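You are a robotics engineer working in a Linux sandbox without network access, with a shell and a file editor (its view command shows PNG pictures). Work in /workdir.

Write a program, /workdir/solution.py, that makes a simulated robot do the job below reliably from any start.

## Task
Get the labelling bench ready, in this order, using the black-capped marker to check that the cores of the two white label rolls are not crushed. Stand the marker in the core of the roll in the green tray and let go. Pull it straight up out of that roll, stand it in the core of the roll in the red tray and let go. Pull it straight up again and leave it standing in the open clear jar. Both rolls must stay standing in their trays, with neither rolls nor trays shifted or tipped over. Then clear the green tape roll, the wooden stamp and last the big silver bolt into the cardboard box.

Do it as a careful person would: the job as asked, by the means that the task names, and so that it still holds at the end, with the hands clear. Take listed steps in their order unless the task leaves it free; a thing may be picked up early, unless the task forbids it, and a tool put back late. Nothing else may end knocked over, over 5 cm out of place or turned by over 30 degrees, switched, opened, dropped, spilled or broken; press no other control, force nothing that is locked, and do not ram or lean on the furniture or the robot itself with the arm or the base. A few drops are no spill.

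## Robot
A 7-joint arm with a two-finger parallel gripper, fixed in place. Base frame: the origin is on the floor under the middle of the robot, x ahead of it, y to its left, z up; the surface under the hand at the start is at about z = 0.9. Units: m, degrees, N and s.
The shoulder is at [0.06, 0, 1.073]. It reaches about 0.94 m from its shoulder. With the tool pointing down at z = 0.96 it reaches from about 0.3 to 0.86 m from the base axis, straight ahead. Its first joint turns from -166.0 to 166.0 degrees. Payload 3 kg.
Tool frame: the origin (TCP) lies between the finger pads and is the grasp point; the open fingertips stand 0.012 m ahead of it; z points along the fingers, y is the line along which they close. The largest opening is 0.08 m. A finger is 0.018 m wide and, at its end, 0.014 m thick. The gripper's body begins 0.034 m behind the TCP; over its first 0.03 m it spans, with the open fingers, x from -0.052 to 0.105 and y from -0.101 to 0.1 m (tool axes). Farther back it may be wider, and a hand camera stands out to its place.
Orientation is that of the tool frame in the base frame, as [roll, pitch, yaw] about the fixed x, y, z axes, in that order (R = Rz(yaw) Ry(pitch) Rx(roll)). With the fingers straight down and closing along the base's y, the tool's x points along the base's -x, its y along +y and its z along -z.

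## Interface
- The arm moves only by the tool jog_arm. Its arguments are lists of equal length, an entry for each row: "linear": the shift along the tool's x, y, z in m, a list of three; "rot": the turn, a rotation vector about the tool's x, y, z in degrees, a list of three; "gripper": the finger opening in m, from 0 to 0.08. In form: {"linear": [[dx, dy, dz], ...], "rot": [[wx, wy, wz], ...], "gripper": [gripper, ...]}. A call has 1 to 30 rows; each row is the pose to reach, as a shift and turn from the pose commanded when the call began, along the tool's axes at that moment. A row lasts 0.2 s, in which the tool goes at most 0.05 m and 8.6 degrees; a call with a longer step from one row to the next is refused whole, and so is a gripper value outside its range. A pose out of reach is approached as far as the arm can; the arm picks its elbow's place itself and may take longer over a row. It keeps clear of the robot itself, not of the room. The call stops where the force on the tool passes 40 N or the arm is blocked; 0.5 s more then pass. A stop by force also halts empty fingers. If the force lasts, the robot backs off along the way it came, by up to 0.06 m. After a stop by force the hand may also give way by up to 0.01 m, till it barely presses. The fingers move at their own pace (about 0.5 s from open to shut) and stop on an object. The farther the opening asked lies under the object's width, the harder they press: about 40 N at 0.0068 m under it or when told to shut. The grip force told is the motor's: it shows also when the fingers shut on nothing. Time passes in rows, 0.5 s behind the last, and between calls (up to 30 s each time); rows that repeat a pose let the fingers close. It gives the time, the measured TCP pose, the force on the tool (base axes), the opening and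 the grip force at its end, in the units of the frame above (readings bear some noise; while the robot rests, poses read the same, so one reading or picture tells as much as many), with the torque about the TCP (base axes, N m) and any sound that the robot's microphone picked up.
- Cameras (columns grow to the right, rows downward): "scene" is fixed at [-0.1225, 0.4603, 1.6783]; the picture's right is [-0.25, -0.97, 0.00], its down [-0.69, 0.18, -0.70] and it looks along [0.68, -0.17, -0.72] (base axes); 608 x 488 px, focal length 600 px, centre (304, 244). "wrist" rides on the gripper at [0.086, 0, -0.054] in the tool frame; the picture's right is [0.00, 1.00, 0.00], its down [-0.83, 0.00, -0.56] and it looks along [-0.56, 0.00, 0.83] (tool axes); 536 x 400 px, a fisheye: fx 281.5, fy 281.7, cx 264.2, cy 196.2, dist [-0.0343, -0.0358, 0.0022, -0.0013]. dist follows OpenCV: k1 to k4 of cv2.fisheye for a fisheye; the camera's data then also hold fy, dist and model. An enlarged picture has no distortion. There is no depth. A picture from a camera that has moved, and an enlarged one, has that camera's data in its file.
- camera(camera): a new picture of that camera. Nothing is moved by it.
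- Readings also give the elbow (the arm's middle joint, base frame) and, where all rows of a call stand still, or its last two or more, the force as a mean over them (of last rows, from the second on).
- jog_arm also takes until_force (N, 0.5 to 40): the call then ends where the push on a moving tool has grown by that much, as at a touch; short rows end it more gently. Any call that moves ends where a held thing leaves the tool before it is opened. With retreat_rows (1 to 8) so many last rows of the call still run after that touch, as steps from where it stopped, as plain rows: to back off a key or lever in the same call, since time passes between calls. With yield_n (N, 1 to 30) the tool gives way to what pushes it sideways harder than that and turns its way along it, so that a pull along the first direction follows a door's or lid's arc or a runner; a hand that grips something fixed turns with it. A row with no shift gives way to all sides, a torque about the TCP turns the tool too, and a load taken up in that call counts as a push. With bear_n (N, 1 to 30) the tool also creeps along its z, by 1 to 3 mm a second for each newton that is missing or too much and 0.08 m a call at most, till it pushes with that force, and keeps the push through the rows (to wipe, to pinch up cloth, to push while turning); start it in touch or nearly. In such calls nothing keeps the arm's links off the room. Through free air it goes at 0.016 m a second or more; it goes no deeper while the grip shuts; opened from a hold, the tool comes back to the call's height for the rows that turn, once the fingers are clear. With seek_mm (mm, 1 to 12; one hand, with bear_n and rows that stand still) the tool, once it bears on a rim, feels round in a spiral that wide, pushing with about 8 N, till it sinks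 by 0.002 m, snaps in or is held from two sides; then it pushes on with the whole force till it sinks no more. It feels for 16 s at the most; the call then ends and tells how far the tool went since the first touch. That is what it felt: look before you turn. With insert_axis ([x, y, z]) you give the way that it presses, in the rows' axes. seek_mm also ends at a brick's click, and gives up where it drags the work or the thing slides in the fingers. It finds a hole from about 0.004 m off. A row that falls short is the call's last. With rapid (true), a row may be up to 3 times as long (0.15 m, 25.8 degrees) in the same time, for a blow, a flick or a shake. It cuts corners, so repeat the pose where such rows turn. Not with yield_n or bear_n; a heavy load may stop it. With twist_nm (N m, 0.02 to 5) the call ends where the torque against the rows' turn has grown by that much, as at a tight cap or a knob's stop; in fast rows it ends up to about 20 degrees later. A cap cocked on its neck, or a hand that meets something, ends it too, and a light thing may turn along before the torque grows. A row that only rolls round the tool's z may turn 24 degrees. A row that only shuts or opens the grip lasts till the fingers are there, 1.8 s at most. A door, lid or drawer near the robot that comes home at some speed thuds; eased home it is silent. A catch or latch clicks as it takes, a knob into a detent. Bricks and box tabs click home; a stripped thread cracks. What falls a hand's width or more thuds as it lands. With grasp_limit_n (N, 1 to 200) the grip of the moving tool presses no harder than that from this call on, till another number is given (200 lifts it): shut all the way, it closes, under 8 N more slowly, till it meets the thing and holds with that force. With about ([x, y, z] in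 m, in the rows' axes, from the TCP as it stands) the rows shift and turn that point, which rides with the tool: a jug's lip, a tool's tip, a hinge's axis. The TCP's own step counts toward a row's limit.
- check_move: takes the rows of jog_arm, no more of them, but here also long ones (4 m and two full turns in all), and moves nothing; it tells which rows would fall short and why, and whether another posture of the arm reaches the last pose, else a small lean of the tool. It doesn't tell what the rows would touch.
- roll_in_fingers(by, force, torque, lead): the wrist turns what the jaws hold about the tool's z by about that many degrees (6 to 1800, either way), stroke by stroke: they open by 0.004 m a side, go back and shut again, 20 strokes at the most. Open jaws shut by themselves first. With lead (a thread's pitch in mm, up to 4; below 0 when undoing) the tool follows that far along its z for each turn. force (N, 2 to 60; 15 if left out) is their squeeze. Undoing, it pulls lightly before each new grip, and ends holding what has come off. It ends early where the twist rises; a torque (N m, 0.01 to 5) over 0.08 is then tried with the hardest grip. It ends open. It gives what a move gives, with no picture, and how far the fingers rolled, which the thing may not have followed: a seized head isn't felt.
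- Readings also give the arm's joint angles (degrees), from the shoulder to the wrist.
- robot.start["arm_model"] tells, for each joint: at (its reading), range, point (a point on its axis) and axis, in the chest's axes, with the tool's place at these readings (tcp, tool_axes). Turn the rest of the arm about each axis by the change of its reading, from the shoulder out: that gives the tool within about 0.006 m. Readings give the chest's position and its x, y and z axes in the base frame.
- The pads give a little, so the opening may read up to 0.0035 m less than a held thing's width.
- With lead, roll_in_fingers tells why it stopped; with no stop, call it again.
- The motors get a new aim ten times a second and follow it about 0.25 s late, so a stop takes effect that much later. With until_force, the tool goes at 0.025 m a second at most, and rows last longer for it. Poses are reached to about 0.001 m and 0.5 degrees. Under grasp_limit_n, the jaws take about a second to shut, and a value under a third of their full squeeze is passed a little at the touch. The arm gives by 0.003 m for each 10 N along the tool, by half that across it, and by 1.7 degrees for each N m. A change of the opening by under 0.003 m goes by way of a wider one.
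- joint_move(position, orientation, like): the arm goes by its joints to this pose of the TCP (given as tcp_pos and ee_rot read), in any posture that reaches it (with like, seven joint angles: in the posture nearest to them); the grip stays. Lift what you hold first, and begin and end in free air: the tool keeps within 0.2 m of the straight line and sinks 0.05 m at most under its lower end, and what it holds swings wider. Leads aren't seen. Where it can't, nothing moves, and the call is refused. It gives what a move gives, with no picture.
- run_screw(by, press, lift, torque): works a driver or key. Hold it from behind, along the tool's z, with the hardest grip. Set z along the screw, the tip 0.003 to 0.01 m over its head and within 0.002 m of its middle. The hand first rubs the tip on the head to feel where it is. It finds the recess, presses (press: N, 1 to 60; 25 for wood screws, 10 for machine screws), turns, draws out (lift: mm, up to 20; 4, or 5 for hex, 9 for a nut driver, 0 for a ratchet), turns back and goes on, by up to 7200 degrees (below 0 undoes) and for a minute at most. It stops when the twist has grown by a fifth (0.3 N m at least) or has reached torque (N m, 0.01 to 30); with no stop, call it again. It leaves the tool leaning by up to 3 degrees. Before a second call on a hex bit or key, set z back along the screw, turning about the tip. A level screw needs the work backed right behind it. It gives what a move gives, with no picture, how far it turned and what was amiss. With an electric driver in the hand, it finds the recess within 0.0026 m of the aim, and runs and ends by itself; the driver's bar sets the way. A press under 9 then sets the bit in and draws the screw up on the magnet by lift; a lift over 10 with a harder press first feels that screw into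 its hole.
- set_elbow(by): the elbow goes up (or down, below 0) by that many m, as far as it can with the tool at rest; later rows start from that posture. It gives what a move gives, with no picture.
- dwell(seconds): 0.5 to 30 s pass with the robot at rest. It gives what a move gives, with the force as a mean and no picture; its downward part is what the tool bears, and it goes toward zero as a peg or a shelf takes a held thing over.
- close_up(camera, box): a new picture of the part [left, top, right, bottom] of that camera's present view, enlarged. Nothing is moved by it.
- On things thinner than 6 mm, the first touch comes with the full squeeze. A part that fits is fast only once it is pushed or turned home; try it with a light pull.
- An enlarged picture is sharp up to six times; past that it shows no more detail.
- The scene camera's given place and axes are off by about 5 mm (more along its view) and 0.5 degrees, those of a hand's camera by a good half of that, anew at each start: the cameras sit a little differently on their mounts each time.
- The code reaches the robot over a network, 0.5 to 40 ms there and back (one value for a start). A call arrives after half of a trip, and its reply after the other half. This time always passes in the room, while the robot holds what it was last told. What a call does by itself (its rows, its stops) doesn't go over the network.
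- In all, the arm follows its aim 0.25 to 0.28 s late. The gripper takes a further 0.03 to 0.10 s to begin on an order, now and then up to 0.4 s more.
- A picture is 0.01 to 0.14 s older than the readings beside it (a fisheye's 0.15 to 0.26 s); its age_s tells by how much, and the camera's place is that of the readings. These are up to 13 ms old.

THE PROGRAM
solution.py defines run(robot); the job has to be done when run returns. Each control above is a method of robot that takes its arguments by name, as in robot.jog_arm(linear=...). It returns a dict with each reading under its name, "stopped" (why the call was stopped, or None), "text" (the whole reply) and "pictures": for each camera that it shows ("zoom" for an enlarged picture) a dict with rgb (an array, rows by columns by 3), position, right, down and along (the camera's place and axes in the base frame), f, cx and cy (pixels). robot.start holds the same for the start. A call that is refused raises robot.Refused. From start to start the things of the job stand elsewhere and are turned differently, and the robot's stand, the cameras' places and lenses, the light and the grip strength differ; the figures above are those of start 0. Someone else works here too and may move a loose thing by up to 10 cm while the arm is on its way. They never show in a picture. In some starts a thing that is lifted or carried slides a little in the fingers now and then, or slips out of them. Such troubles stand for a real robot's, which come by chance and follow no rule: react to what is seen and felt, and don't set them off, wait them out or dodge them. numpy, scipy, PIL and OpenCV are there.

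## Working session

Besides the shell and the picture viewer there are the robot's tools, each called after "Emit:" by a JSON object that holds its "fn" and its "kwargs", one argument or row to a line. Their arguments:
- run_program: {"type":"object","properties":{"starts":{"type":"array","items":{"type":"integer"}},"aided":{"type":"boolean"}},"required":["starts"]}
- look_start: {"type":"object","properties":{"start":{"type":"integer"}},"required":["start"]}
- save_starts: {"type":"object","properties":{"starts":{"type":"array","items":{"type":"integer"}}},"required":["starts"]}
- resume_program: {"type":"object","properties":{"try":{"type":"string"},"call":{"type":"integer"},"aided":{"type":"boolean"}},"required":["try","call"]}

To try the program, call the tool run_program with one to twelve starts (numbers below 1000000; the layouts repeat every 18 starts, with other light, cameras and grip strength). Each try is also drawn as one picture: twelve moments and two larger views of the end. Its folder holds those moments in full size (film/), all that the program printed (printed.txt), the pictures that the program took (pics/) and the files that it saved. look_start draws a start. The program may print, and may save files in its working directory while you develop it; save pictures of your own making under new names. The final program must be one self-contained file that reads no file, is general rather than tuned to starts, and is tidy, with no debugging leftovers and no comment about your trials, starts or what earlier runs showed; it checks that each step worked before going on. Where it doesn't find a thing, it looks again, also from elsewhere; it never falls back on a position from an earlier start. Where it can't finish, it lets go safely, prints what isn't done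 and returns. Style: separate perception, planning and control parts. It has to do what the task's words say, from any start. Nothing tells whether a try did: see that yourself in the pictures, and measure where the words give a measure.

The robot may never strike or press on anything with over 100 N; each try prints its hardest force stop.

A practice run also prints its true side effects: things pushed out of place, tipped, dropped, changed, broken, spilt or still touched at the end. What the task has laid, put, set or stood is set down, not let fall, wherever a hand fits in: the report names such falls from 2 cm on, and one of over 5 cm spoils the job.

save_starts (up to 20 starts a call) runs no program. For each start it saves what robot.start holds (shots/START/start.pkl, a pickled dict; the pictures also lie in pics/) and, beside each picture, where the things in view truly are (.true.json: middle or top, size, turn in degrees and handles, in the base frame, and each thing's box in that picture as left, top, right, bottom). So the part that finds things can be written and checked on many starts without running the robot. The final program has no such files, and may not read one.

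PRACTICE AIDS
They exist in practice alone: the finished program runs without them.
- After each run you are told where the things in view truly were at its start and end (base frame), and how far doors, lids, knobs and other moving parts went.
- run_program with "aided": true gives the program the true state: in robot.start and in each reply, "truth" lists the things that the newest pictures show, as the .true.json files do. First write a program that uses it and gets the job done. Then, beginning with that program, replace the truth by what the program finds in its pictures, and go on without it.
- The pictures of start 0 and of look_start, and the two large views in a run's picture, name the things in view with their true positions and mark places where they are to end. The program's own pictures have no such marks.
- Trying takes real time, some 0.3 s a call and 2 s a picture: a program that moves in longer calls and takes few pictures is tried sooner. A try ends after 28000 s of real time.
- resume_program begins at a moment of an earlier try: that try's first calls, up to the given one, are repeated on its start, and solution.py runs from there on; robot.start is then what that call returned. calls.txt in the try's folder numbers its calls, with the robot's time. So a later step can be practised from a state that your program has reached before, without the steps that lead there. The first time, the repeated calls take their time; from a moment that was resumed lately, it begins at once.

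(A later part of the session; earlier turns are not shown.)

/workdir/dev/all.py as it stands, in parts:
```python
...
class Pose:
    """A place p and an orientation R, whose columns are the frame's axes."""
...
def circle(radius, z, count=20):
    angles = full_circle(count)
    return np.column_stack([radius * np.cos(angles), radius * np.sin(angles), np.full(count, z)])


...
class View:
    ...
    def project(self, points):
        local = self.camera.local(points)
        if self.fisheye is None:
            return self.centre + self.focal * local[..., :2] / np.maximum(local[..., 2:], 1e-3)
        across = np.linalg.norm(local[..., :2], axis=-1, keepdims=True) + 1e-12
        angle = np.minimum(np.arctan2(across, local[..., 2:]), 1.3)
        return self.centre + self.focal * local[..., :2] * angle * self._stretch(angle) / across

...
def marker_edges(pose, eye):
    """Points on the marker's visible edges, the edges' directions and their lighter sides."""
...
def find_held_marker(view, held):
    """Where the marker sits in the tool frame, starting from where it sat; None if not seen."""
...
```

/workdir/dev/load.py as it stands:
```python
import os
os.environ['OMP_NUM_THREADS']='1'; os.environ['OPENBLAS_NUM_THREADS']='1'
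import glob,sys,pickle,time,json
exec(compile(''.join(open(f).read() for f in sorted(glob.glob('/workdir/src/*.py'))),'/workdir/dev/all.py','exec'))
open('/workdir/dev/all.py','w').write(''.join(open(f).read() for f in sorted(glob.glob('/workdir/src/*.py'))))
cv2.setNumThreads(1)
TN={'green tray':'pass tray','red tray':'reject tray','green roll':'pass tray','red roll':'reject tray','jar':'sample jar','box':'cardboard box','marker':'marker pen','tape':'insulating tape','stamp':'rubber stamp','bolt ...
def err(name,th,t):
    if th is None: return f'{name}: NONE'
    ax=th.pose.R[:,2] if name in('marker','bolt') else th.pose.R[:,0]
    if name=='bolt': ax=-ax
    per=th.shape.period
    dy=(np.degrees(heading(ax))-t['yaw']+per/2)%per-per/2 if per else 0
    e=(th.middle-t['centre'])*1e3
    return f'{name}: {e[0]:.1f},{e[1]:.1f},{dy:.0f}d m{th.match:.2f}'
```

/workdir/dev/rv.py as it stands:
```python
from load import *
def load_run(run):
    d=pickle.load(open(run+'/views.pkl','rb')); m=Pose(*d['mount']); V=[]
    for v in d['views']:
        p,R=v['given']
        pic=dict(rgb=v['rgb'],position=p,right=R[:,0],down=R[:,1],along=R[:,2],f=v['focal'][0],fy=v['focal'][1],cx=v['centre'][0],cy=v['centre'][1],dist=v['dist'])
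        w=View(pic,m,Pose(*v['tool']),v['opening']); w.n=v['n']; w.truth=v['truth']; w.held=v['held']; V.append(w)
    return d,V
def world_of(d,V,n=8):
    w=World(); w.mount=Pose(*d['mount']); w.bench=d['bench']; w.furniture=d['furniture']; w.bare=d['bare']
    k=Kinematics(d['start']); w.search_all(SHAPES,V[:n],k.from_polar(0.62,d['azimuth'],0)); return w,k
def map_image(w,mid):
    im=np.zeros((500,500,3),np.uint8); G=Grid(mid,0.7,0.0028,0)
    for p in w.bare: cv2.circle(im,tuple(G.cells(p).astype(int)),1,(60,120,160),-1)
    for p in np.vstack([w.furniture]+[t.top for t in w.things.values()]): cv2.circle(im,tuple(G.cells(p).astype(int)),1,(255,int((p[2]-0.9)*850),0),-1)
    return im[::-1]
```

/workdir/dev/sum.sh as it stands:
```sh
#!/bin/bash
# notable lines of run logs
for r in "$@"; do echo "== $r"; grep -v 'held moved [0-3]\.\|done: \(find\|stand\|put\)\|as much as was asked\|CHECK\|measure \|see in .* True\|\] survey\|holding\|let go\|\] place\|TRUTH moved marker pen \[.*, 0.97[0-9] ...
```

Emit:
{"fn": "run_program", "kwargs": {
  "starts": [57,79,72,73,76,77,80,82,83,84,85,88],
  "aided": true
}}

```text
start 57: the program ran to its end; ended at 597 s after 328 calls; force stops 0; side effects: none; picture: runs/020_start57/film.png
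truly, at the start (base frame, m): marker pen middle [0.429, 0.192, 0.909], turned 132.0 degrees; pass tray middle [0.516, 0.403, 0.914], turned -135.0 degrees; table stand middle [-0.64, -1.679, 0.37], turned -135.0 degrees; reject tray middle [0.417, 0.502, 0.914], turned -135.0 degrees; sample jar middle [0.308, 0.332, 0.941], turned 95.0 degrees; insulating tape middle [0.661, 0.128, 0.909], turned -164.0 degrees; cardboard box middle [0.844, 0.225, 0.944], turned -145.0 degrees; rubber stamp middle [0.694, 0.532, 0.939], turned -166.0 degrees; bolt middle [0.561, 0.227, 0.909], turned 32.0 degrees; label roll middle [0.516, 0.403, 0.933], turned -135.0 degrees; label roll middle [0.417, 0.502, 0.933], turned -135.0 degrees
truly, at the end (base frame, m): marker pen middle [0.308, 0.332, 0.971], turned 139.0 degrees; pass tray middle [0.516, 0.403, 0.914], turned -135.0 degrees; table stand middle [-0.64, -1.679, 0.37], turned -135.0 degrees; reject tray middle [0.417, 0.502, 0.914], turned -135.0 degrees; sample jar middle [0.308, 0.332, 0.941], turned 95.0 degrees; insulating tape middle [0.822, 0.215, 0.913], turned -13.0 degrees; cardboard box middle [0.844, 0.225, 0.944], turned -145.0 degrees; rubber stamp middle [0.854, 0.243, 0.931], turned 121.0 degrees; bolt middle [0.868, 0.197, 0.91], turned -133.0 degrees; label roll middle [0.516, 0.403, 0.933], turned -135.0 degrees; label roll middle [0.417, 0.502, 0.933], turned -135.0 degrees; top middle fixings cabinet drawer middle [0.933, 0.424, 1.132], slid to 0.0 (shut 0.0, open 0.125); middle middle fixings cabinet drawer middle [0.933, 0.424, 1.035], slid to 0.0 (shut 0.0, open 0.125); top right fixings cabinet drawer middle [1.025, 0.333, 1.132], slid to 0.0 (shut 0.0, open 0.125); small bolt middle [0.933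, 0.426, 1.012], turned -32.0 degrees; middle right fixings cabinet drawer middle [1.025, 0.333, 1.035], slid to 0.0 (shut 0.0, open 0.125)
truly, parts that move: print button slides from 0 (shut) to 2 (open) mm: -0 at the start, -0 to -0 on the way, -0 at the end; printer lid turns from 0 (shut) to 105 (open) degrees: -0 at the start, -0 to -0 on the way, -0 at the end; top middle fixings cabinet drawer slides from 0 (shut) to 125 (open) mm: 0 at the start, 0 to 0 on the way, 0 at the end; top left fixings cabinet drawer slides from 0 (shut) to 125 (open) mm: 0 at the start, 0 to 0 on the way, 0 at the end; top right fixings cabinet drawer slides from 0 (shut) to 125 (open) mm: 0 at the start, 0 to 0 on the way, 0 at the end; middle middle fixings cabinet drawer slides from 0 (shut) to 125 (open) mm: 0 at the start, 0 to 0 on the way, 0 at the end; middle left fixings cabinet drawer slides from 0 (shut) to 125 (open) mm: 0 at the start, 0 to 0 on the way, 0 at the end; bottom left fixings cabinet drawer slides from 0 (shut) to 125 (open) mm: 0 at the start, 0 to 0 on the way, 0 at the end

start 79: the program ran to its end; ended at 528 s after 307 calls; force stops 0; side effects: none; picture: runs/020_start79/film.png
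truly, at the start (base frame, m): marker pen middle [0.439, 0.363, 0.909], turned -146.0 degrees; pass tray middle [0.551, 0.439, 0.914], turned -135.0 degrees; table stand middle [-0.604, -1.644, 0.37], turned -135.0 degrees; reject tray middle [0.452, 0.537, 0.914], turned -135.0 degrees; sample jar middle [0.249, 0.477, 0.941], turned 154.0 degrees; insulating tape middle [0.816, 0.416, 0.909], turned -69.0 degrees; cardboard box middle [0.855, 0.122, 0.944], turned 29.0 degrees; rubber stamp middle [0.648, 0.147, 0.939], turned 120.0 degrees; bolt middle [0.428, 0.248, 0.909], turned 21.0 degrees; label roll middle [0.551, 0.439, 0.933], turned -135.0 degrees; label roll middle [0.452, 0.537, 0.933], turned -135.0 degrees
truly, at the end (base frame, m): marker pen middle [0.25, 0.477, 0.971], turned 114.0 degrees; pass tray middle [0.551, 0.439, 0.914], turned -135.0 degrees; table stand middle [-0.604, -1.644, 0.37], turned -135.0 degrees; reject tray middle [0.452, 0.537, 0.914], turned -135.0 degrees; sample jar middle [0.249, 0.477, 0.941], turned 154.0 degrees; insulating tape middle [0.838, 0.114, 0.913], turned -139.0 degrees; cardboard box middle [0.855, 0.122, 0.944], turned 29.0 degrees; rubber stamp middle [0.886, 0.14, 0.943], turned -58.0 degrees; bolt middle [0.811, 0.114, 0.928], turned 95.0 degrees; label roll middle [0.548, 0.442, 0.933], turned -135.0 degrees; label roll middle [0.452, 0.537, 0.933], turned -135.0 degrees; cable tie middle [0.771, 0.06, 0.902], turned -39.0 degrees; cable tie middle [0.756, 0.045, 0.902], turned -42.0 degrees; cable tie middle [0.741, 0.03, 0.902], turned -45.0 degrees; middle right fixings cabinet drawer middle [1.06, 0.368, 1.035], slid to 0.0 (shut 0.0, open 0.125); small nut middle [1.061, 0.369, 1.011], turned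 -135.0 degrees
truly, parts that move: print button slides from 0 (shut) to 2 (open) mm: -0 at the start, -0 to -0 on the way, -0 at the end; top middle fixings cabinet drawer slides from 0 (shut) to 125 (open) mm: 0 at the start, 0 to 0 on the way, 0 at the end; top left fixings cabinet drawer slides from 0 (shut) to 125 (open) mm: 0 at the start, 0 to 0 on the way, 0 at the end; printer lid turns from 0 (shut) to 105 (open) degrees: -0 at the start, -0 to -0 on the way, -0 at the end; middle left fixings cabinet drawer slides from 0 (shut) to 125 (open) mm: 0 at the start, 0 to 0 on the way, 0 at the end; bottom left fixings cabinet drawer slides from 0 (shut) to 125 (open) mm: 0 at the start, 0 to 0 on the way, 0 at the end; middle middle fixings cabinet drawer slides from 0 (shut) to 125 (open) mm: 0 at the start, 0 to 0 on the way, 0 at the end; middle right fixings cabinet drawer slides from 0 (shut) to 125 (open) mm: 0 at the start, 0 to 0 on the way, 0 at the end

start 72: the program ran to its end; ended at 499 s after 278 calls; force stops 0; side effects: none; picture: runs/020_start72/film.png
truly, at the start (base frame, m): marker pen middle [0.41, 0.31, 0.909], turned -132.0 degrees; pass tray middle [0.551, 0.439, 0.914], turned -135.0 degrees; table stand middle [-0.604, -1.644, 0.37], turned -135.0 degrees; reject tray middle [0.452, 0.537, 0.914], turned -135.0 degrees; sample jar middle [0.366, 0.574, 0.941], turned -135.0 degrees; insulating tape middle [0.575, 0.291, 0.909], turned -127.0 degrees; cardboard box middle [0.633, 0.149, 0.944], turned 57.0 degrees; rubber stamp middle [0.793, 0.226, 0.939], turned -44.0 degrees; bolt middle [0.674, 0.414, 0.909], turned -155.0 degrees; label roll middle [0.551, 0.439, 0.933], turned -135.0 degrees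; label roll middle [0.452, 0.537, 0.933], turned -135.0 degrees
truly, at the end (base frame, m): marker pen middle [0.368, 0.573, 0.971], turned 156.0 degrees; pass tray middle [0.551, 0.439, 0.914], turned -135.0 degrees; table stand middle [-0.604, -1.644, 0.37], turned -135.0 degrees; reject tray middle [0.452, 0.537, 0.914], turned -135.0 degrees; sample jar middle [0.366, 0.574, 0.941], turned -135.0 degrees; insulating tape middle [0.617, 0.129, 0.913], turned 81.0 degrees; cardboard box middle [0.633, 0.149, 0.944], turned 57.0 degrees; rubber stamp middle [0.649, 0.174, 0.943], turned 153.0 degrees; bolt middle [0.627, 0.132, 0.927], turned 17.0 degrees; label roll middle [0.551, 0.439, 0.933], turned -135.0 degrees; label roll middle [0.452, 0.537, 0.933], turned -135.0 degrees; cable tie middle [0.741, 0.03, 0.902], turned -45.0 degrees; cable tie middle [0.756, 0.045, 0.902], turned -42.0 degrees; cable tie middle [0.771, 0.06, 0.902], turned -39.0 degrees; jar lid middle [0.587, 0.586, 0.907], turned 49.0 degrees
truly, parts that move: print button slides from 0 (shut) to 2 (open) mm: -0 at the start, -0 to -0 on the way, -0 at the end; top middle fixings cabinet drawer slides from 0 (shut) to 125 (open) mm: 0 at the start, 0 to 0 on the way, 0 at the end; top left fixings cabinet drawer slides from 0 (shut) to 125 (open) mm: 0 at the start, 0 to 0 on the way, 0 at the end; printer lid turns from 0 (shut) to 105 (open) degrees: -0 at the start, -0 to -0 on the way, -0 at the end; middle left fixings cabinet drawer slides from 0 (shut) to 125 (open) mm: 0 at the start, 0 to 0 on the way, 0 at the end; bottom left fixings cabinet drawer slides from 0 (shut) to 125 (open) mm: 0 at the start, 0 to 0 on the way, 0 at the end; middle middle fixings cabinet drawer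 slides from 0 (shut) to 125 (open) mm: 0 at the start, 0 to 0 on the way, 0 at the end; middle right fixings cabinet drawer slides from 0 (shut) to 125 (open) mm: 0 at the start, 0 to 0 on the way, 0 at the end

start 73: the program ran to its end; ended at 508 s after 291 calls; force stops 0; side effects: none; picture: runs/020_start73/film.png
truly, at the start (base frame, m): marker pen middle [0.452, -0.099, 0.909], turned -38.0 degrees; pass tray middle [0.6, -0.13, 0.914], turned 180.0 degrees; table stand middle [-1.69, -0.784, 0.37], turned 180.0 degrees; reject tray middle [0.6, 0.01, 0.914], turned 180.0 degrees; sample jar middle [0.565, 0.096, 0.941], turned 180.0 degrees; insulating tape middle [0.587, -0.385, 0.909], turned 179.0 degrees; cardboard box middle [0.443, -0.384, 0.944], turned -16.0 degrees; rubber stamp middle [0.733, -0.381, 0.939], turned 52.0 degrees; bolt middle [0.694, -0.252, 0.909], turned 165.0 degrees; label roll middle [0.6, -0.13, 0.933], turned 180.0 degrees; label roll middle [0.6, 0.01, 0.933], turned 180.0 degrees; cable tie middle [0.445, -0.553, 0.902], turned -90.0 degrees
truly, at the end (base frame, m): marker pen middle [0.565, 0.095, 0.971], turned 8.0 degrees; pass tray middle [0.6, -0.13, 0.914], turned 180.0 degrees; table stand middle [-1.69, -0.784, 0.37], turned 180.0 degrees; reject tray middle [0.6, 0.01, 0.914], turned 180.0 degrees; sample jar middle [0.565, 0.096, 0.941], turned 180.0 degrees; insulating tape middle [0.464, -0.391, 0.913], turned -62.0 degrees; cardboard box middle [0.443, -0.384, 0.944], turned -16.0 degrees; rubber stamp middle [0.411, -0.376, 0.943], turned 68.0 degrees; bolt middle [0.467, -0.391, 0.932], turned 29.0 degrees; label roll middle [0.6, -0.13, 0.933], turned 180.0 degrees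; label roll middle [0.6, 0.01, 0.933], turned 180.0 degrees; cable tie middle [0.445, -0.553, 0.902], turned -90.0 degrees; cable tie middle [0.466, -0.553, 0.902], turned -87.0 degrees; cable tie middle [0.487, -0.553, 0.902], turned -84.0 degrees
truly, parts that move: print button slides from 0 (shut) to 2 (open) mm: -0 at the start, -0 to -0 on the way, -0 at the end; printer lid turns from 0 (shut) to 105 (open) degrees: -0 at the start, -0 to -0 on the way, -0 at the end; top left fixings cabinet drawer slides from 0 (shut) to 125 (open) mm: 0 at the start, 0 to 0 on the way, 0 at the end; top middle fixings cabinet drawer slides from 0 (shut) to 125 (open) mm: 0 at the start, 0 to 0 on the way, 0 at the end; top right fixings cabinet drawer slides from 0 (shut) to 125 (open) mm: 0 at the start, 0 to 0 on the way, 0 at the end; middle middle fixings cabinet drawer slides from 0 (shut) to 125 (open) mm: 0 at the start, 0 to 0 on the way, 0 at the end; middle left fixings cabinet drawer slides from 0 (shut) to 125 (open) mm: 0 at the start, 0 to 0 on the way, 0 at the end; bottom left fixings cabinet drawer slides from 0 (shut) to 125 (open) mm: 0 at the start, 0 to 0 on the way, 0 at the end

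start 76: the program ran to its end; ended at 643 s after 411 calls; force stops 0; side effects: none; picture: runs/020_start76/film.png
truly, at the start (base frame, m): marker pen middle [0.31, 0.489, 0.909], turned 112.0 degrees; pass tray middle [0.233, 0.615, 0.914], turned -135.0 degrees; table stand middle [-0.923, -1.467, 0.37], turned -135.0 degrees; reject tray middle [0.134, 0.714, 0.914], turned -135.0 degrees; sample jar middle [0.048, 0.751, 0.941], turned -135.0 degrees; insulating tape middle [0.406, 0.402, 0.909], turned 5.0 degrees; cardboard box middle [0.513, 0.299, 0.944], turned 128.0 degrees; rubber stamp middle [0.484, 0.608, 0.939], turned 58.0 degrees; bolt middle [0.192, 0.391, 0.909], turned -36.0 degrees; label roll middle [0.233, 0.615, 0.933], turned -135.0 degrees; label roll middle [0.134, 0.714, 0.933], turned -135.0 degrees
truly, at the end (base frame, m): marker pen middle [0.048, 0.752, 0.971], turned 178.0 degrees; table stand middle [-0.923, -1.467, 0.37], turned -135.0 degrees; sample jar middle [0.048, 0.751, 0.941], turned -135.0 degrees; insulating tape middle [0.524, 0.285, 0.913], turned 120.0 degrees; cardboard box middle [0.513, 0.299, 0.944], turned 128.0 degrees; rubber stamp middle [0.492, 0.324, 0.943], turned -148.0 degrees; bolt middle [0.53, 0.284, 0.932], turned -1.0 degrees; label roll middle [0.134, 0.714, 0.933], turned -135.0 degrees; cable tie middle [0.452, 0.236, 0.902], turned -39.0 degrees; cable tie middle [0.438, 0.221, 0.902], turned -42.0 degrees; cable tie middle [0.423, 0.206, 0.902], turned -45.0 degrees; top right fixings cabinet drawer middle [0.742, 0.545, 1.132], slid to 0.0 (shut 0.0, open 0.125); middle right fixings cabinet drawer middle [0.742, 0.545, 1.035], slid to 0.0 (shut 0.0, open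 0.125); small nut middle [0.743, 0.546, 1.011], turned -135.0 degrees; top middle fixings cabinet drawer middle [0.651, 0.636, 1.132], slid to 0.0 (shut 0.0, open 0.125); middle middle fixings cabinet drawer middle [0.651, 0.636, 1.035], slid to 0.0 (shut 0.0, open 0.125)
truly, parts that move: top left fixings cabinet drawer slides from 0 (shut) to 125 (open) mm: 0 at the start, 0 to 0 on the way, 0 at the end; top middle fixings cabinet drawer slides from 0 (shut) to 125 (open) mm: 0 at the start, 0 to 0 on the way, 0 at the end; top right fixings cabinet drawer slides from 0 (shut) to 125 (open) mm: 0 at the start, 0 to 0 on the way, 0 at the end; middle right fixings cabinet drawer slides from 0 (shut) to 125 (open) mm: 0 at the start, 0 to 0 on the way, 0 at the end; middle middle fixings cabinet drawer slides from 0 (shut) to 125 (open) mm: 0 at the start, 0 to 0 on the way, 0 at the end; middle left fixings cabinet drawer slides from 0 (shut) to 125 (open) mm: 0 at the start, 0 to 0 on the way, 0 at the end; printer lid turns from 0 (shut) to 105 (open) degrees: -0 at the start, -0 to -0 on the way, -0 at the end; print button slides from 0 (shut) to 2 (open) mm: -0 at the start, -0 to -0 on the way, -0 at the end

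start 77: the program ran to its end; ended at 534 s after 321 calls; force stops 0; side effects: none; picture: runs/020_start77/film.png
truly, at the start (base frame, m): marker pen middle [0.454, -0.11, 0.909], turned 12.0 degrees; pass tray middle [0.65, -0.08, 0.914], turned -180.0 degrees; reject tray middle [0.65, 0.06, 0.914], turned -180.0 degrees; sample jar middle [0.454, 0.106, 0.941], turned 1.0 degrees; insulating tape middle [0.691, -0.203, 0.909], turned 75.0 degrees; cardboard box middle [0.532, -0.331, 0.944], turned -20.0 degrees; rubber stamp middle [0.667, -0.492, 0.939], turned 118.0 degrees; bolt middle [0.519, -0.041, 0.909], turned 96.0 degrees; label roll middle [0.65, -0.08, 0.933], turned -180.0 degrees; label roll middle [0.65, 0.06, 0.933], turned -180.0 degrees
truly, at the end (base frame, m): pass tray middle [0.65, -0.08, 0.914], turned 180.0 degrees; table stand middle [-1.64, -0.735, 0.37], turned -180.0 degrees; reject tray middle [0.65, 0.06, 0.914], turned 180.0 degrees; insulating tape middle [0.555, -0.338, 0.913], turned -135.0 degrees; cardboard box middle [0.532, -0.331, 0.944], turned -20.0 degrees; rubber stamp middle [0.5, -0.318, 0.943], turned 70.0 degrees; bolt middle [0.553, -0.338, 0.931], turned -117.0 degrees; label roll middle [0.65, -0.08, 0.933], turned 180.0 degrees; label roll middle [0.65, 0.06, 0.933], turned 180.0 degrees; cable tie middle [0.537, -0.503, 0.902], turned -84.0 degrees; cable tie middle [0.516, -0.503, 0.902], turned -87.0 degrees; cable tie middle [0.495, -0.503, 0.902], turned -90.0 degrees; jar lid middle [0.779, -0.001, 0.907], turned 4.0 degrees; top left fixings cabinet drawer middle [0.96, -0.231, 1.132], slid to 0.0 (shut 0.0, open 0.125); middle left fixings cabinet drawer middle [0.96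, -0.231, 1.035], slid to 0.0 (shut 0.0, open 0.125); top middle fixings cabinet drawer middle [0.96, -0.36, 1.132], slid to 0.0 (shut 0.0, open 0.125)
truly, parts that move: print button slides from 0 (shut) to 2 (open) mm: -0 at the start, -0 to -0 on the way, -0 at the end; printer lid turns from 0 (shut) to 105 (open) degrees: -0 at the start, -0 to -0 on the way, -0 at the end; top middle fixings cabinet drawer slides from 0 (shut) to 125 (open) mm: 0 at the start, 0 to 0 on the way, 0 at the end; top left fixings cabinet drawer slides from 0 (shut) to 125 (open) mm: 0 at the start, 0 to 0 on the way, 0 at the end; top right fixings cabinet drawer slides from 0 (shut) to 125 (open) mm: 0 at the start, 0 to 0 on the way, 0 at the end; middle middle fixings cabinet drawer slides from 0 (shut) to 125 (open) mm: 0 at the start, 0 to 0 on the way, 0 at the end; middle left fixings cabinet drawer slides from 0 (shut) to 125 (open) mm: 0 at the start, 0 to 0 on the way, 0 at the end; bottom left fixings cabinet drawer slides from 0 (shut) to 125 (open) mm: 0 at the start, 0 to 0 on the way, 0 at the end

start 80: the program ran to its end; ended at 587 s after 350 calls; force stops 0; side effects: none; picture: runs/020_start80/film.png
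truly, at the start (base frame, m): marker pen middle [0.456, 0.265, 0.909], turned 9.0 degrees; pass tray middle [0.481, 0.438, 0.914], turned -135.0 degrees; table stand middle [-0.675, -1.644, 0.37], turned -135.0 degrees; reject tray middle [0.382, 0.537, 0.914], turned -135.0 degrees; sample jar middle [0.291, 0.37, 0.941], turned 19.0 degrees; insulating tape middle [0.747, 0.402, 0.909], turned 42.0 degrees; cardboard box middle [0.641, 0.235, 0.944], turned -138.0 degrees; rubber stamp middle [0.721, 0.12, 0.939], turned -94.0 degrees; bolt middle [0.484, 0.141, 0.909], turned -26.0 degrees; label roll middle [0.481, 0.438, 0.933], turned -135.0 degrees; label roll middle [0.382, 0.537, 0.933], turned -135.0 degrees; cable tie middle [0.67, 0.03, 0.902], turned -45.0 degrees; cable tie middle [0.685, 0.045, 0.902], turned -42.0 degrees; cable tie middle [0.7, 0.06, 0.902], turned -39.0 degrees
truly, at the end (base frame, m): marker pen middle [0.292, 0.37, 0.971], turned 71.0 degrees; pass tray middle [0.481, 0.438, 0.914], turned -135.0 degrees; table stand middle [-0.675, -1.644, 0.37], turned -135.0 degrees; reject tray middle [0.382, 0.537, 0.914], turned -135.0 degrees; sample jar middle [0.291, 0.37, 0.941], turned 18.0 degrees; insulating tape middle [0.657, 0.246, 0.913], turned 123.0 degrees; cardboard box middle [0.641, 0.235, 0.944], turned -138.0 degrees; rubber stamp middle [0.618, 0.212, 0.943], turned 144.0 degrees; bolt middle [0.652, 0.269, 0.927], turned -2.0 degrees; label roll middle [0.481, 0.438, 0.933], turned -135.0 degrees; label roll middle [0.382, 0.537, 0.933], turned -135.0 degrees; cable tie middle [0.7, 0.06, 0.902], turned -39.0 degrees; cable tie middle [0.685, 0.045, 0.902], turned -42.0 degrees; cable tie middle [0.67, 0.03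, 0.902], turned -45.0 degrees; right workbench drawer middle [0.518, 0.335, 0.778], slid to 0.0 (shut 0.0, open 0.415); top left fixings cabinet drawer middle [0.807, 0.551, 1.132], slid to 0.0 (shut 0.0, open 0.125)
truly, parts that move: print button slides from 0 (shut) to 2 (open) mm: -0 at the start, -0 to -0 on the way, -0 at the end; printer lid turns from 0 (shut) to 105 (open) degrees: -0 at the start, -0 to -0 on the way, -0 at the end; top middle fixings cabinet drawer slides from 0 (shut) to 125 (open) mm: 0 at the start, 0 to 0 on the way, 0 at the end; top left fixings cabinet drawer slides from 0 (shut) to 125 (open) mm: 0 at the start, 0 to 0 on the way, 0 at the end; top right fixings cabinet drawer slides from 0 (shut) to 125 (open) mm: 0 at the start, 0 to 0 on the way, 0 at the end; middle middle fixings cabinet drawer slides from 0 (shut) to 125 (open) mm: 0 at the start, 0 to 0 on the way, 0 at the end; middle left fixings cabinet drawer slides from 0 (shut) to 125 (open) mm: 0 at the start, 0 to 0 on the way, 0 at the end; right workbench drawer slides from 0 (shut) to 415 (open) mm: 0 at the start, 0 to 0 on the way, 0 at the end

start 82: the program ran to its end; ended at 532 s after 312 calls; force stops 0; side effects: none; picture: runs/020_start82/film.png
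truly, at the start (base frame, m): marker pen middle [0.366, 0.378, 0.909], turned 177.0 degrees; pass tray middle [0.552, 0.438, 0.914], turned -135.0 degrees; table stand middle [-0.605, -1.644, 0.37], turned -135.0 degrees; reject tray middle [0.453, 0.537, 0.914], turned -135.0 degrees; sample jar middle [0.254, 0.45, 0.941], turned -49.0 degrees; insulating tape middle [0.615, 0.562, 0.909], turned 112.0 degrees; cardboard box middle [0.693, 0.26, 0.944], turned -144.0 degrees; rubber stamp middle [0.745, 0.42, 0.939], turned 3.0 degrees; bolt middle [0.605, 0.327, 0.909], turned -153.0 degrees; label roll middle [0.552, 0.438, 0.933], turned -135.0 degrees; label roll middle [0.453, 0.537, 0.933], turned -135.0 degrees
truly, at the end (base frame, m): marker pen middle [0.256, 0.449, 0.971], turned 59.0 degrees; pass tray middle [0.552, 0.438, 0.914], turned -135.0 degrees; table stand middle [-0.605, -1.644, 0.37], turned -135.0 degrees; reject tray middle [0.453, 0.537, 0.914], turned -135.0 degrees; sample jar middle [0.254, 0.45, 0.941], turned -49.0 degrees; insulating tape middle [0.673, 0.244, 0.913], turned -112.0 degrees; cardboard box middle [0.693, 0.26, 0.944], turned -143.0 degrees; rubber stamp middle [0.717, 0.279, 0.943], turned 139.0 degrees; bolt middle [0.706, 0.224, 0.909], turned -137.0 degrees; label roll middle [0.552, 0.438, 0.933], turned -135.0 degrees; label roll middle [0.453, 0.537, 0.933], turned -135.0 degrees; cable tie middle [0.771, 0.06, 0.902], turned -39.0 degrees; cable tie middle [0.756, 0.045, 0.902], turned -42.0 degrees; cable tie middle [0.741, 0.03, 0.902], turned -45.0 degrees; right workbench drawer middle [0.589, 0.335, 0.778], slid to 0.0 (shut 0.0, open 0.415); top left fixings cabinet drawer middle [0.877, 0.551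, 1.132], slid to 0.0 (shut 0.0, open 0.125)
truly, parts that move: print button slides from 0 (shut) to 2 (open) mm: -0 at the start, -0 to -0 on the way, -0 at the end; top left fixings cabinet drawer slides from 0 (shut) to 125 (open) mm: 0 at the start, 0 to 0 on the way, 0 at the end; top middle fixings cabinet drawer slides from 0 (shut) to 125 (open) mm: 0 at the start, 0 to 0 on the way, 0 at the end; middle left fixings cabinet drawer slides from 0 (shut) to 125 (open) mm: 0 at the start, 0 to 0 on the way, 0 at the end; printer lid turns from 0 (shut) to 105 (open) degrees: -0 at the start, -0 to -0 on the way, -0 at the end; right workbench drawer slides from 0 (shut) to 415 (open) mm: 0 at the start, 0 to 0 on the way, 0 at the end; bottom left fixings cabinet drawer slides from 0 (shut) to 125 (open) mm: 0 at the start, 0 to 0 on the way, 0 at the end; middle middle fixings cabinet drawer slides from 0 (shut) to 125 (open) mm: 0 at the start, 0 to 0 on the way, 0 at the end

start 83: the program ran to its end; ended at 497 s after 296 calls; force stops 0; side effects: none; picture: runs/020_start83/film.png
truly, at the start (base frame, m): marker pen middle [0.448, 0.145, 0.909], turned -47.0 degrees; pass tray middle [0.551, 0.368, 0.914], turned -135.0 degrees; table stand middle [-0.604, -1.715, 0.37], turned -135.0 degrees; reject tray middle [0.452, 0.467, 0.914], turned -135.0 degrees; sample jar middle [0.324, 0.329, 0.941], turned 105.0 degrees; insulating tape middle [0.732, 0.361, 0.909], turned 149.0 degrees; cardboard box middle [0.814, 0.089, 0.944], turned 59.0 degrees; rubber stamp middle [0.832, 0.298, 0.939], turned 115.0 degrees; bolt middle [0.712, 0.255, 0.909], turned 109.0 degrees; label roll middle [0.551, 0.368, 0.933], turned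 -135.0 degrees; label roll middle [0.452, 0.467, 0.933], turned -135.0 degrees; cable tie middle [0.741, -0.041, 0.902], turned -45.0 degrees
truly, at the end (base frame, m): marker pen middle [0.325, 0.328, 0.971], turned 48.0 degrees; pass tray middle [0.551, 0.368, 0.914], turned -135.0 degrees; table stand middle [-0.604, -1.715, 0.37], turned -135.0 degrees; insulating tape middle [0.822, 0.106, 0.913], turned -106.0 degrees; cardboard box middle [0.814, 0.089, 0.944], turned 59.0 degrees; rubber stamp middle [0.798, 0.059, 0.943], turned 144.0 degrees; bolt middle [0.829, 0.142, 0.913], turned -28.0 degrees; cable tie middle [0.771, -0.011, 0.902], turned -39.0 degrees; cable tie middle [0.756, -0.026, 0.902], turned -42.0 degrees; cable tie middle [0.741, -0.041, 0.902], turned -45.0 degrees; top middle fixings cabinet drawer middle [0.969, 0.389, 1.132], slid to 0.0 (shut 0.0, open 0.125); top right fixings cabinet drawer middle [1.06, 0.298, 1.132], slid to 0.0 (shut 0.0, open 0.125); middle middle fixings cabinet drawer middle [0.969, 0.389, 1.035], slid to 0.0 (shut 0.0, open 0.125); middle right fixings cabinet drawer middle [1.06, 0.298, 1.035], slid to 0.0 (shut 0.0, open 0.125); small bolt middle [0.968, 0.391, 1.012], turned -32.0 degrees; small nut middle [1.061, 0.299, 1.011], turned -135.0 degrees
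truly, parts that move: print button slides from 0 (shut) to 2 (open) mm: -0 at the start, -0 to -0 on the way, -0 at the end; printer lid turns from 0 (shut) to 105 (open) degrees: -0 at the start, -0 to -0 on the way, -0 at the end; top middle fixings cabinet drawer slides from 0 (shut) to 125 (open) mm: 0 at the start, 0 to 0 on the way, 0 at the end; top left fixings cabinet drawer slides from 0 (shut) to 125 (open) mm: 0 at the start, 0 to 0 on the way, 0 at the end; top right fixings cabinet drawer slides from 0 (shut) to 125 (open) mm: 0 at the start, 0 to 0 on the way, 0 at the end; middle left fixings cabinet drawer slides from 0 (shut) to 125 (open) mm: 0 at the start, 0 to 0 on the way, 0 at the end; bottom left fixings cabinet drawer slides from 0 (shut) to 125 (open) mm: 0 at the start, 0 to 0 on the way, 0 at the end; right workbench drawer slides from 0 (shut) to 415 (open) mm: 0 at the start, 0 to 0 on the way, 0 at the end

start 84: the program ran to its end; ended at 499 s after 290 calls; force stops 0; side effects: none; picture: runs/020_start84/film.png
truly, at the start (base frame, m): marker pen middle [0.366, 0.274, 0.909], turned -42.0 degrees; pass tray middle [0.481, 0.368, 0.914], turned -135.0 degrees; table stand middle [-0.675, -1.715, 0.37], turned -135.0 degrees; reject tray middle [0.382, 0.467, 0.914], turned -135.0 degrees; sample jar middle [0.477, 0.532, 0.941], turned -127.0 degrees; insulating tape middle [0.529, 0.107, 0.909], turned -55.0 degrees; cardboard box middle [0.712, 0.151, 0.944], turned -159.0 degrees; rubber stamp middle [0.796, 0.266, 0.939], turned -16.0 degrees; bolt middle [0.464, 0.066, 0.909], turned 149.0 degrees; label roll middle [0.481, 0.368, 0.933], turned -135.0 degrees; label roll middle [0.382, 0.467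, 0.933], turned -135.0 degrees; print button middle [0.299, 0.613, 0.976], slid to -0.0 (shut 0.0, open 0.002); ink pad middle [0.099, 0.552, 0.908], turned -135.0 degrees; printer lid middle [0.334, 0.691, 0.98], turned to -0.0 degrees (shut 0.0, open 105.0); label printer middle [0.3, 0.657, 0.937], turned -45.0 degrees
truly, at the end (base frame, m): marker pen middle [0.478, 0.53, 0.971], turned 29.0 degrees; pass tray middle [0.481, 0.368, 0.914], turned -135.0 degrees; table stand middle [-0.675, -1.715, 0.37], turned -135.0 degrees; reject tray middle [0.382, 0.467, 0.914], turned -135.0 degrees; sample jar middle [0.477, 0.532, 0.941], turned -127.0 degrees; insulating tape middle [0.732, 0.157, 0.913], turned -28.0 degrees; cardboard box middle [0.712, 0.151, 0.944], turned -159.0 degrees; rubber stamp middle [0.68, 0.138, 0.943], turned -63.0 degrees; bolt middle [0.727, 0.175, 0.926], turned -15.0 degrees; label roll middle [0.481, 0.368, 0.933], turned -135.0 degrees; label roll middle [0.382, 0.467, 0.933], turned -135.0 degrees; cable tie middle [0.7, -0.011, 0.902], turned -39.0 degrees; cable tie middle [0.685, -0.026, 0.902], turned -42.0 degrees; cable tie middle [0.67, -0.041, 0.902], turned -45.0 degrees; top middle fixings cabinet drawer middle [0.898, 0.389, 1.132], slid to 0.0 (shut 0.0, open 0.125); middle middle fixings cabinet drawer middle [0.898, 0.389, 1.035], slid to 0.0 (shut 0.0, open 0.125)
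truly, parts that move: print button slides from 0 (shut) to 2 (open) mm: -0 at the start, -0 to -0 on the way, -0 at the end; printer lid turns from 0 (shut) to 105 (open) degrees: -0 at the start, -0 to -0 on the way, -0 at the end; top left fixings cabinet drawer slides from 0 (shut) to 125 (open) mm: 0 at the start, 0 to 0 on the way, 0 at the end; top middle fixings cabinet drawer slides from 0 (shut) to 125 (open) mm: 0 at the start, 0 to 0 on the way, 0 at the end; top right fixings cabinet drawer slides from 0 (shut) to 125 (open) mm: 0 at the start, 0 to 0 on the way, 0 at the end; middle middle fixings cabinet drawer slides from 0 (shut) to 125 (open) mm: 0 at the start, 0 to 0 on the way, 0 at the end; middle left fixings cabinet drawer slides from 0 (shut) to 125 (open) mm: 0 at the start, 0 to 0 on the way, 0 at the end; bottom left fixings cabinet drawer slides from 0 (shut) to 125 (open) mm: 0 at the start, 0 to 0 on the way, 0 at the end

start 85: the program ran to its end; ended at 550 s after 313 calls; force stops 0; side effects: none; picture: runs/020_start85/film.png
truly, at the start (base frame, m): marker pen middle [0.402, 0.274, 0.909], turned 149.0 degrees; pass tray middle [0.587, 0.403, 0.914], turned -135.0 degrees; table stand middle [-0.569, -1.679, 0.37], turned -135.0 degrees; reject tray middle [0.488, 0.502, 0.914], turned -135.0 degrees; sample jar middle [0.402, 0.539, 0.941], turned -135.0 degrees; insulating tape middle [0.573, 0.112, 0.909], turned -56.0 degrees; cardboard box middle [0.78, 0.218, 0.944], turned 156.0 degrees; rubber stamp middle [0.901, 0.129, 0.939], turned 161.0 degrees; bolt middle [0.504, 0.336, 0.909], turned 42.0 degrees; label roll middle [0.587, 0.403, 0.933], turned -135.0 degrees; label roll middle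 [0.488, 0.502, 0.933], turned -135.0 degrees
truly, at the end (base frame, m): marker pen middle [0.403, 0.539, 0.971], turned 168.0 degrees; pass tray middle [0.587, 0.403, 0.914], turned -135.0 degrees; table stand middle [-0.569, -1.679, 0.37], turned -135.0 degrees; reject tray middle [0.488, 0.502, 0.914], turned -135.0 degrees; sample jar middle [0.402, 0.539, 0.941], turned -135.0 degrees; insulating tape middle [0.76, 0.227, 0.913], turned -163.0 degrees; cardboard box middle [0.78, 0.218, 0.944], turned 156.0 degrees; rubber stamp middle [0.803, 0.201, 0.943], turned -115.0 degrees; bolt middle [0.762, 0.226, 0.932], turned 87.0 degrees; label roll middle [0.587, 0.403, 0.933], turned -135.0 degrees; label roll middle [0.488, 0.502, 0.933], turned -135.0 degrees; cable tie middle [0.806, 0.024, 0.902], turned -39.0 degrees; cable tie middle [0.791, 0.009, 0.902], turned -42.0 degrees; cable tie middle [0.776, -0.006, 0.902], turned -45.0 degrees; top left fixings cabinet drawer middle [0.913, 0.516, 1.132], slid to 0.0 (shut 0.0, open 0.125); middle left fixings cabinet drawer middle [0.913, 0.516, 1.035], slid to 0.0 (shut 0.0, open 0.125)
truly, parts that move: print button slides from 0 (shut) to 2 (open) mm: -0 at the start, -0 to -0 on the way, -0 at the end; top left fixings cabinet drawer slides from 0 (shut) to 125 (open) mm: 0 at the start, 0 to 0 on the way, 0 at the end; top middle fixings cabinet drawer slides from 0 (shut) to 125 (open) mm: 0 at the start, 0 to 0 on the way, 0 at the end; printer lid turns from 0 (shut) to 105 (open) degrees: -0 at the start, -0 to -0 on the way, -0 at the end; middle left fixings cabinet drawer slides from 0 (shut) to 125 (open) mm: 0 at the start, 0 to 0 on the way, 0 at the end; bottom left fixings cabinet drawer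 slides from 0 (shut) to 125 (open) mm: 0 at the start, 0 to 0 on the way, 0 at the end; right workbench drawer slides from 0 (shut) to 415 (open) mm: 0 at the start, 0 to 0 on the way, 0 at the end; middle middle fixings cabinet drawer slides from 0 (shut) to 125 (open) mm: 0 at the start, 0 to 0 on the way, 0 at the end

start 88: the program ran to its end; ended at 543 s after 313 calls; force stops 0; side effects: none; picture: runs/020_start88/film.png
truly, at the start (base frame, m): marker pen middle [0.332, 0.308, 0.909], turned -150.0 degrees; pass tray middle [0.516, 0.332, 0.914], turned -135.0 degrees; table stand middle [-0.64, -1.75, 0.37], turned -135.0 degrees; reject tray middle [0.417, 0.431, 0.914], turned -135.0 degrees; sample jar middle [0.228, 0.346, 0.941], turned -81.0 degrees; insulating tape middle [0.82, 0.201, 0.909], turned 77.0 degrees; cardboard box middle [0.581, 0.134, 0.944], turned 122.0 degrees; rubber stamp middle [0.765, 0.088, 0.939], turned 118.0 degrees; bolt middle [0.429, 0.241, 0.909], turned -99.0 degrees; label roll middle [0.516, 0.332, 0.933], turned -135.0 degrees; label roll middle [0.417, 0.431, 0.933], turned -135.0 degrees; cable tie middle [0.706, -0.076, 0.902], turned -45.0 degrees; cable tie middle [0.721, -0.061, 0.902], turned -42.0 degrees; cable tie middle [0.735, -0.046, 0.902], turned -39.0 degrees
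truly, at the end (base frame, m): marker pen middle [0.215, 0.399, 0.971], turned 48.0 degrees; pass tray middle [0.516, 0.332, 0.914], turned -135.0 degrees; table stand middle [-0.64, -1.75, 0.37], turned -135.0 degrees; reject tray middle [0.417, 0.431, 0.914], turned -135.0 degrees; sample jar middle [0.216, 0.4, 0.941], turned -85.0 degrees; insulating tape middle [0.595, 0.113, 0.913], turned 46.0 degrees; cardboard box middle [0.581, 0.134, 0.944], turned 122.0 degrees; rubber stamp middle [0.563, 0.161, 0.943], turned 20.0 degrees; bolt middle [0.591, 0.112, 0.932], turned -163.0 degrees; label roll middle [0.516, 0.332, 0.933], turned -135.0 degrees; label roll middle [0.417, 0.431, 0.933], turned -135.0 degrees; cable tie middle [0.735, -0.046, 0.902], turned -39.0 degrees; cable tie middle [0.721, -0.061, 0.902], turned -42.0 degrees; cable tie middle [0.706, -0.076, 0.902], turned -45.0 degrees; jar lid middle [0.551, 0.48, 0.907], turned 49.0 degrees; middle left fixings cabinet drawer middle [0.842, 0.445, 1.035], slid to 0.0 (shut 0.0, open 0.125)
truly, parts that move: print button slides from 0 (shut) to 2 (open) mm: -0 at the start, -0 to -0 on the way, -0 at the end; printer lid turns from 0 (shut) to 105 (open) degrees: -0 at the start, -0 to -0 on the way, -0 at the end; top left fixings cabinet drawer slides from 0 (shut) to 125 (open) mm: 0 at the start, 0 to 0 on the way, 0 at the end; top middle fixings cabinet drawer slides from 0 (shut) to 125 (open) mm: 0 at the start, 0 to 0 on the way, 0 at the end; top right fixings cabinet drawer slides from 0 (shut) to 125 (open) mm: 0 at the start, 0 to 0 on the way, 0 at the end; middle left fixings cabinet drawer slides from 0 (shut) to 125 (open) mm: 0 at the start, 0 to 0 on the way, 0 at the end;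 middle middle fixings cabinet drawer slides from 0 (shut) to 125 (open) mm: 0 at the start, 0 to 0 on the way, 0 at the end; bottom left fixings cabinet drawer slides from 0 (shut) to 125 (open) mm: 0 at the start, 0 to 0 on the way, 0 at the end
```

```bash
cd /workdir; W=170 dev/sum.sh runs/020_* | grep -v "changed [0-9]\{4\}\|TRUTH moved insulating tape .*0.91[03]*\] \|^real\|elbow\|arrived True\|TRUTH moved rubber stamp.*0.943\] "; grep -c CHECK runs/020_*/log.txt | sed 's/.*start//; s/.log.txt//' | tr '\n' ' '; sed -n 1,26p runs/020_start79/log.txt | cut -c1-190
```

```text
== runs/020_start57
[238 441s] STOP jog_arm stopped in row 13: the held thing left the tool; the commanded pose is now  [0.644, 0.4683, 1.1659] [0.2, -1.2, 2.0]
[238 441s] SOUND heard: thud
[238 441s] SETBACK a move fell short (stopped in row 13: the held thing left the tool; the commanded pose is now the measured one)
[247 453s] NEARBY True stamp:1.4,2.7,0.2 m0.55 [-0.04 -1.    0.03] 89
== runs/020_start72
[276 496s] changed 934
== runs/020_start73
== runs/020_start76
[65 153s] STOP jog_arm stopped in row 15: the held thing left the tool; the commanded pose is now  [0.2619, 0.5766, 1.0512] [-0.9, -1.0, 1.8]
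[65 153s] SETBACK a move fell short (stopped in row 15: the held thing left the tool; the commanded pose is now the measured one)
[75 167s] see in green roll False marker:-136.3,-26.1,47.8 m1.00 lean None 54
[75 167s] FIND AGAIN marker
[83 181s] NEARBY True marker:-1.2,2.6,2.0 m0.77 [-0.01  1.    0.  ] 54
[113 217s] STOP jog_arm stopped in row 2: the held thing left the tool; the commanded pose is now t [0.3945, 0.5606, 0.9464] [0.4, 0.6, 0.5]
[113 217s] SETBACK a move fell short (stopped in row 2: the held thing left the tool; the commanded pose is now the measured one)
[115 222s] FIND AGAIN marker
[123 233s] NEARBY True marker:-1.9,2.5,2.0 m0.73 [0.01 1.   0.  ] 54
== runs/020_start77
[267 442s] SETBACK the bolt has slipped out of the fingers
[278 464s] NEARBY True bolt:0.9,2.7,-1.3 m0.82 [-0.1   0.99  0.  ] 60
== runs/020_start79
[72 175s] held moved 4.0 [79.8  0.8 72.9] [-0.697  0.001 -0.717] marker:4.8,-9.0,4.1 m0.83 89
[120 237s] held moved 4.9 [ 29.1   0.7 110.8] [-0.268 -0.001 -0.963] marker:-1.0,0.6,-0.2 m0.96 90
== runs/020_start80
[92 182s] held moved 4.4 [69.9  1.5 70.5] [-0.778 -0.003 -0.628] marker:-0.8,0.7,1.1 m0.97 1
[297 499s] SETBACK the bolt has slipped out of the fingers
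[308 522s] NEARBY True bolt:0.8,0.7,-1.1 m0.67 [-0.92  0.38  0.  ] 0
== runs/020_start82
[290 497s] TRUTH moved bolt [0.605, 0.327, 0.909] [0.607, 0.329, 0.909] -153.0 0
[310 529s] changed 879
== runs/020_start83
[153 273s] TRACKED 8mm red tray:6.4,3.8,1.5 m0.82
[294 494s] changed 916
== runs/020_start84
[248 426s] TRACKED 6mm bolt:-6.7,1.3,-1.8 m0.69
[288 496s] changed 879
== runs/020_start85
[47 130s] TRUTH moved marker pen [0.402, 0.274, 0.909] [0.447, 0.25, 0.909] 148.0 0
[51 134s] SETBACK the marker is no longer under the fingers
[61 153s] TRACKED 53mm marker:0.4,-0.5,1.2 m0.95
== runs/020_start88
[41 122s] TRACKED 57mm jar:-1.9,1.0,2.3 m0.83
[71 175s] TRUTH moved marker pen [0.345, 0.289, 0.911] [0.345, 0.29, 0.909] -60.0 0
[137 271s] held moved 4.0 [ 27.9   1.1 109.3] [-0.246  0.005 -0.969] marker:-1.9,-0.1,2.6 m0.96 90
[311 540s] changed 606
57:0 72:0 73:0 76:0 77:0 79:0 80:0 82:0 83:0 84:0 85:0 88:0 [32 89s] survey [ 0.9  0.3 -2.4] [-0.33 -0.07  0.07] 0.9012 green tray:0.8,0.4,1.2 m0.86 | red tray:-2.2,4.1,1.2 m0.84 | green roll:0.1,-0.4,18.2 m0.66 | red roll:0.1,0.5,18.2 m0.78 | jar:-0
[32 89s] done: find the things on the bench
[36 116s] measure green roll:-0.5,-0.6,18.2 m0.77
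[41 120s] measure marker:0.7,-0.5,0.8 m0.82
[46 133s] measure marker:1.0,-1.4,0.8 m0.88
[57 145s] holding marker p[0.4038 0.3363 0.918 ] yaw34 lean38 q[  -7    5   44  142 -128    6  -52] w0.0192
[60 147s] held moved 2.2 [82.9  0.7 77.3] [-0.767  0.01  -0.641] marker:1.7,-1.1,1.6 m0.95 1
[65 170s] elbow [62.3, 27.5, -43.4, 89.9, 65.9, 91.8, -116.8] [55.5, 24.9, -33.9, 90.4, 62.0, 88.4, -115.3]
[69 172s] held moved 1.7 [81.3  0.6 76.6] [-0.768  0.004 -0.64 ] marker:-1.0,-1.8,1.2 m0.86 88
[72 175s] held moved 4.0 [79.8  0.8 72.9] [-0.697  0.001 -0.717] marker:4.8,-9.0,4.1 m0.83 89
[78 181s] held moved 3.2 [79.3  0.5 76.1] [-0.654  0.011 -0.757] marker:4.6,-9.7,2.9 m0.86 82
[83 185s] held moved 0.3 [79.2  0.2 76. ] [-0.651  0.013 -0.759] marker:5.0,-9.6,4.0 m0.88 79
[88 195s] STOP jog_arm stopped in row 13: the force on the tool changed by as much as was asked; t [0.5454, 0.4474, 1.0172] [-0.1, 0.0, -0.2]
[88 195s] let go marker p[0.5454 0.4474 1.0172] yaw-56 lean-41 q[  59   28  -31   96   57   76 -118] w0.0192 [-0.1, 0.0, -0.2] low z 0.9079
[89 195s] TRUTH moved marker pen [0.545, 0.448, 0.972] [0.549, 0.44, 0.972] -92.0 92
[90 196s] TRUTH moved marker pen [0.549, 0.44, 0.972] [0.549, 0.443, 0.972] 97.0 89
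[94 205s] elbow [82.7, 26.7, -51.7, 85.5, 21.0, 77.8, -12.2] [75.8, 23.7, -42.0, 85.6, 15.9, 76.7, -9.4]
[96 206s] see in green roll True marker:-0.1,-1.5,1.6 m0.63 lean 3.9 90
[96 206s] done: stand the marker in the green roll
[99 209s] elbow [84.5, -13.6, -36.7, 102.4, -8.3, 88.3, 6.8] [84.5, -13.4, -36.9, 102.2, -8.2, 88.5, 6.7]
[104 215s] measure red roll:-0.0,0.5,18.2 m0.85
[116 226s] TRUTH moved marker pen [0.549, 0.442, 0.971] [0.551, 0.441, 0.971] 92.0 90
[117 232s] holding marker p[0.5493 0.44   1.0185] yaw-135 lean-15 q[ 38  15   4 111   0  38  -4] w0.0173
[120 237s] held moved 4.9 [ 29.1   0.7 110.8] [-0.268 -0.001 -0.963] marker:-1.0,0.6,-0.2 m0.96 90
[126 245s] held moved 0.2 [ 29.2   0.8 110.7] [-0.267 -0.003 -0.964] marker:-1.0,1.0,-0.2 m0.94 90
[133 257s] STOP jog_arm stopped in row 16: the force on the tool changed by as much as was asked; t [0.4516, 0.5367, 1.0185] [0.0, 0.3, 1.5]
```

```bash
cd /workdir/dev; sed -n 3,30p ../runs/020_start76/log.txt | cut -c1-170 | grep -v "^.*SETBACK"; cat > t13.py <<'E'
import sys
from rv import *
from PIL import Image
run,ns=sys.argv[1].split(':'); d,V=load_run(glob.glob(f'/workdir/runs/{run}')[0]); ims=[]
for n in map(int,ns.split(',')):
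    i=min(range(len(V)),key=lambda i:abs(V[i].n-n)); v=V[i]; held=Pose(*v.held[1:]); pose=find_held_marker(v,held)
    im=cv2.resize(v.rgb,None,fx=2,fy=2,interpolation=cv2.INTER_CUBIC)
    for P,c in((held,(0,255,0)),(pose,(255,0,0))):
        for p in v.project(marker_edges(v.tool@P,v.camera.p)[0]): cv2.circle(im,tuple(np.int32((p+0.25)*2*8)),8,c,-1,cv2.LINE_AA,3)
    ims.append(im[:700,330:730])
Image.fromarray(np.hstack(ims)).save('/tmp/a.png')
E
python3 t13.py 020_start79:60,69,72,78
```

```text
[24 43s] elbow [101.3, 27.6, -40.3, 57.2, 28.4, 106.9, 60.4] [89.9, 24.2, -21.0, 58.2, 19.5, 104.3, 64.1]
[38 92s] survey [-2.6  0.  -1.5] [0.   0.24 0.25] 0.9014 green tray:-0.1,1.7,1.4 m0.84 | red tray:-3.6,4.5,1.4 m0.85 | green roll:-0.5,0.5,18.4 m0.69 | red roll:-0.2,0.2,
[38 92s] done: find the things on the bench
[42 120s] measure green roll:-0.7,0.2,18.4 m0.81
[47 125s] measure marker:-1.1,1.0,1.0 m0.81
[51 131s] measure marker:-1.6,0.2,1.0 m0.85
[59 142s] holding marker p[0.2986 0.5165 0.9202] yaw-68 lean26 q[ 86  28 -19 103  -6  73 -41] w0.019
[62 144s] held moved 3.0 [83.4  1.3 53.1] [-0.9    0.014 -0.437] marker:-3.0,-1.2,0.1 m0.50 2
[65 153s] STOP jog_arm stopped in row 15: the held thing left the tool; the commanded pose is now  [0.2619, 0.5766, 1.0512] [-0.9, -1.0, 1.8]
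[65 153s] let go marker p[0.2619 0.5766 1.0512] yaw-66 lean-34 q[ 74   5  -8 122  45  41 -80] w0.0 [-0.9, -1.0, 1.8] low z 0.9565
[75 167s] see in green roll False marker:-136.3,-26.1,47.8 m1.00 lean None 54
[75 167s] FIND AGAIN marker
[83 181s] NEARBY True marker:-1.2,2.6,2.0 m0.77 [-0.01  1.    0.  ] 54
[87 187s] measure green roll:-0.8,0.4,18.4 m0.81
[92 193s] measure marker:-1.0,2.0,2.0 m0.76
[97 197s] measure marker:-1.6,1.5,2.0 m0.76
[101 202s] measure marker:-1.7,6.9,2.0 m0.64
[112 215s] holding marker p[0.3947 0.5607 0.9153] yaw-90 lean0 q[ 64  28  -5 103   3  49 -33] w0.0162
[113 217s] STOP jog_arm stopped in row 2: the held thing left the tool; the commanded pose is now t [0.3945, 0.5606, 0.9464] [0.4, 0.6, 0.5]
[113 217s] let go marker p[0.3945 0.5606 0.9464] yaw-90 lean-0 q[ 64  26  -5 102   2  52 -32] w0.0002 [0.4, 0.6, 0.5] low z 0.9328
[115 222s] FIND AGAIN marker
[123 233s] NEARBY True marker:-1.9,2.5,2.0 m0.73 [0.01 1.   0.  ] 54
[127 239s] measure green roll:-1.0,0.4,18.4 m0.82
[132 244s] measure marker:-1.5,2.1,2.0 m0.76
[137 248s] measure marker:-1.8,2.2,2.0 m0.76
[141 253s] measure marker:-1.9,7.0,2.0 m0.66
```

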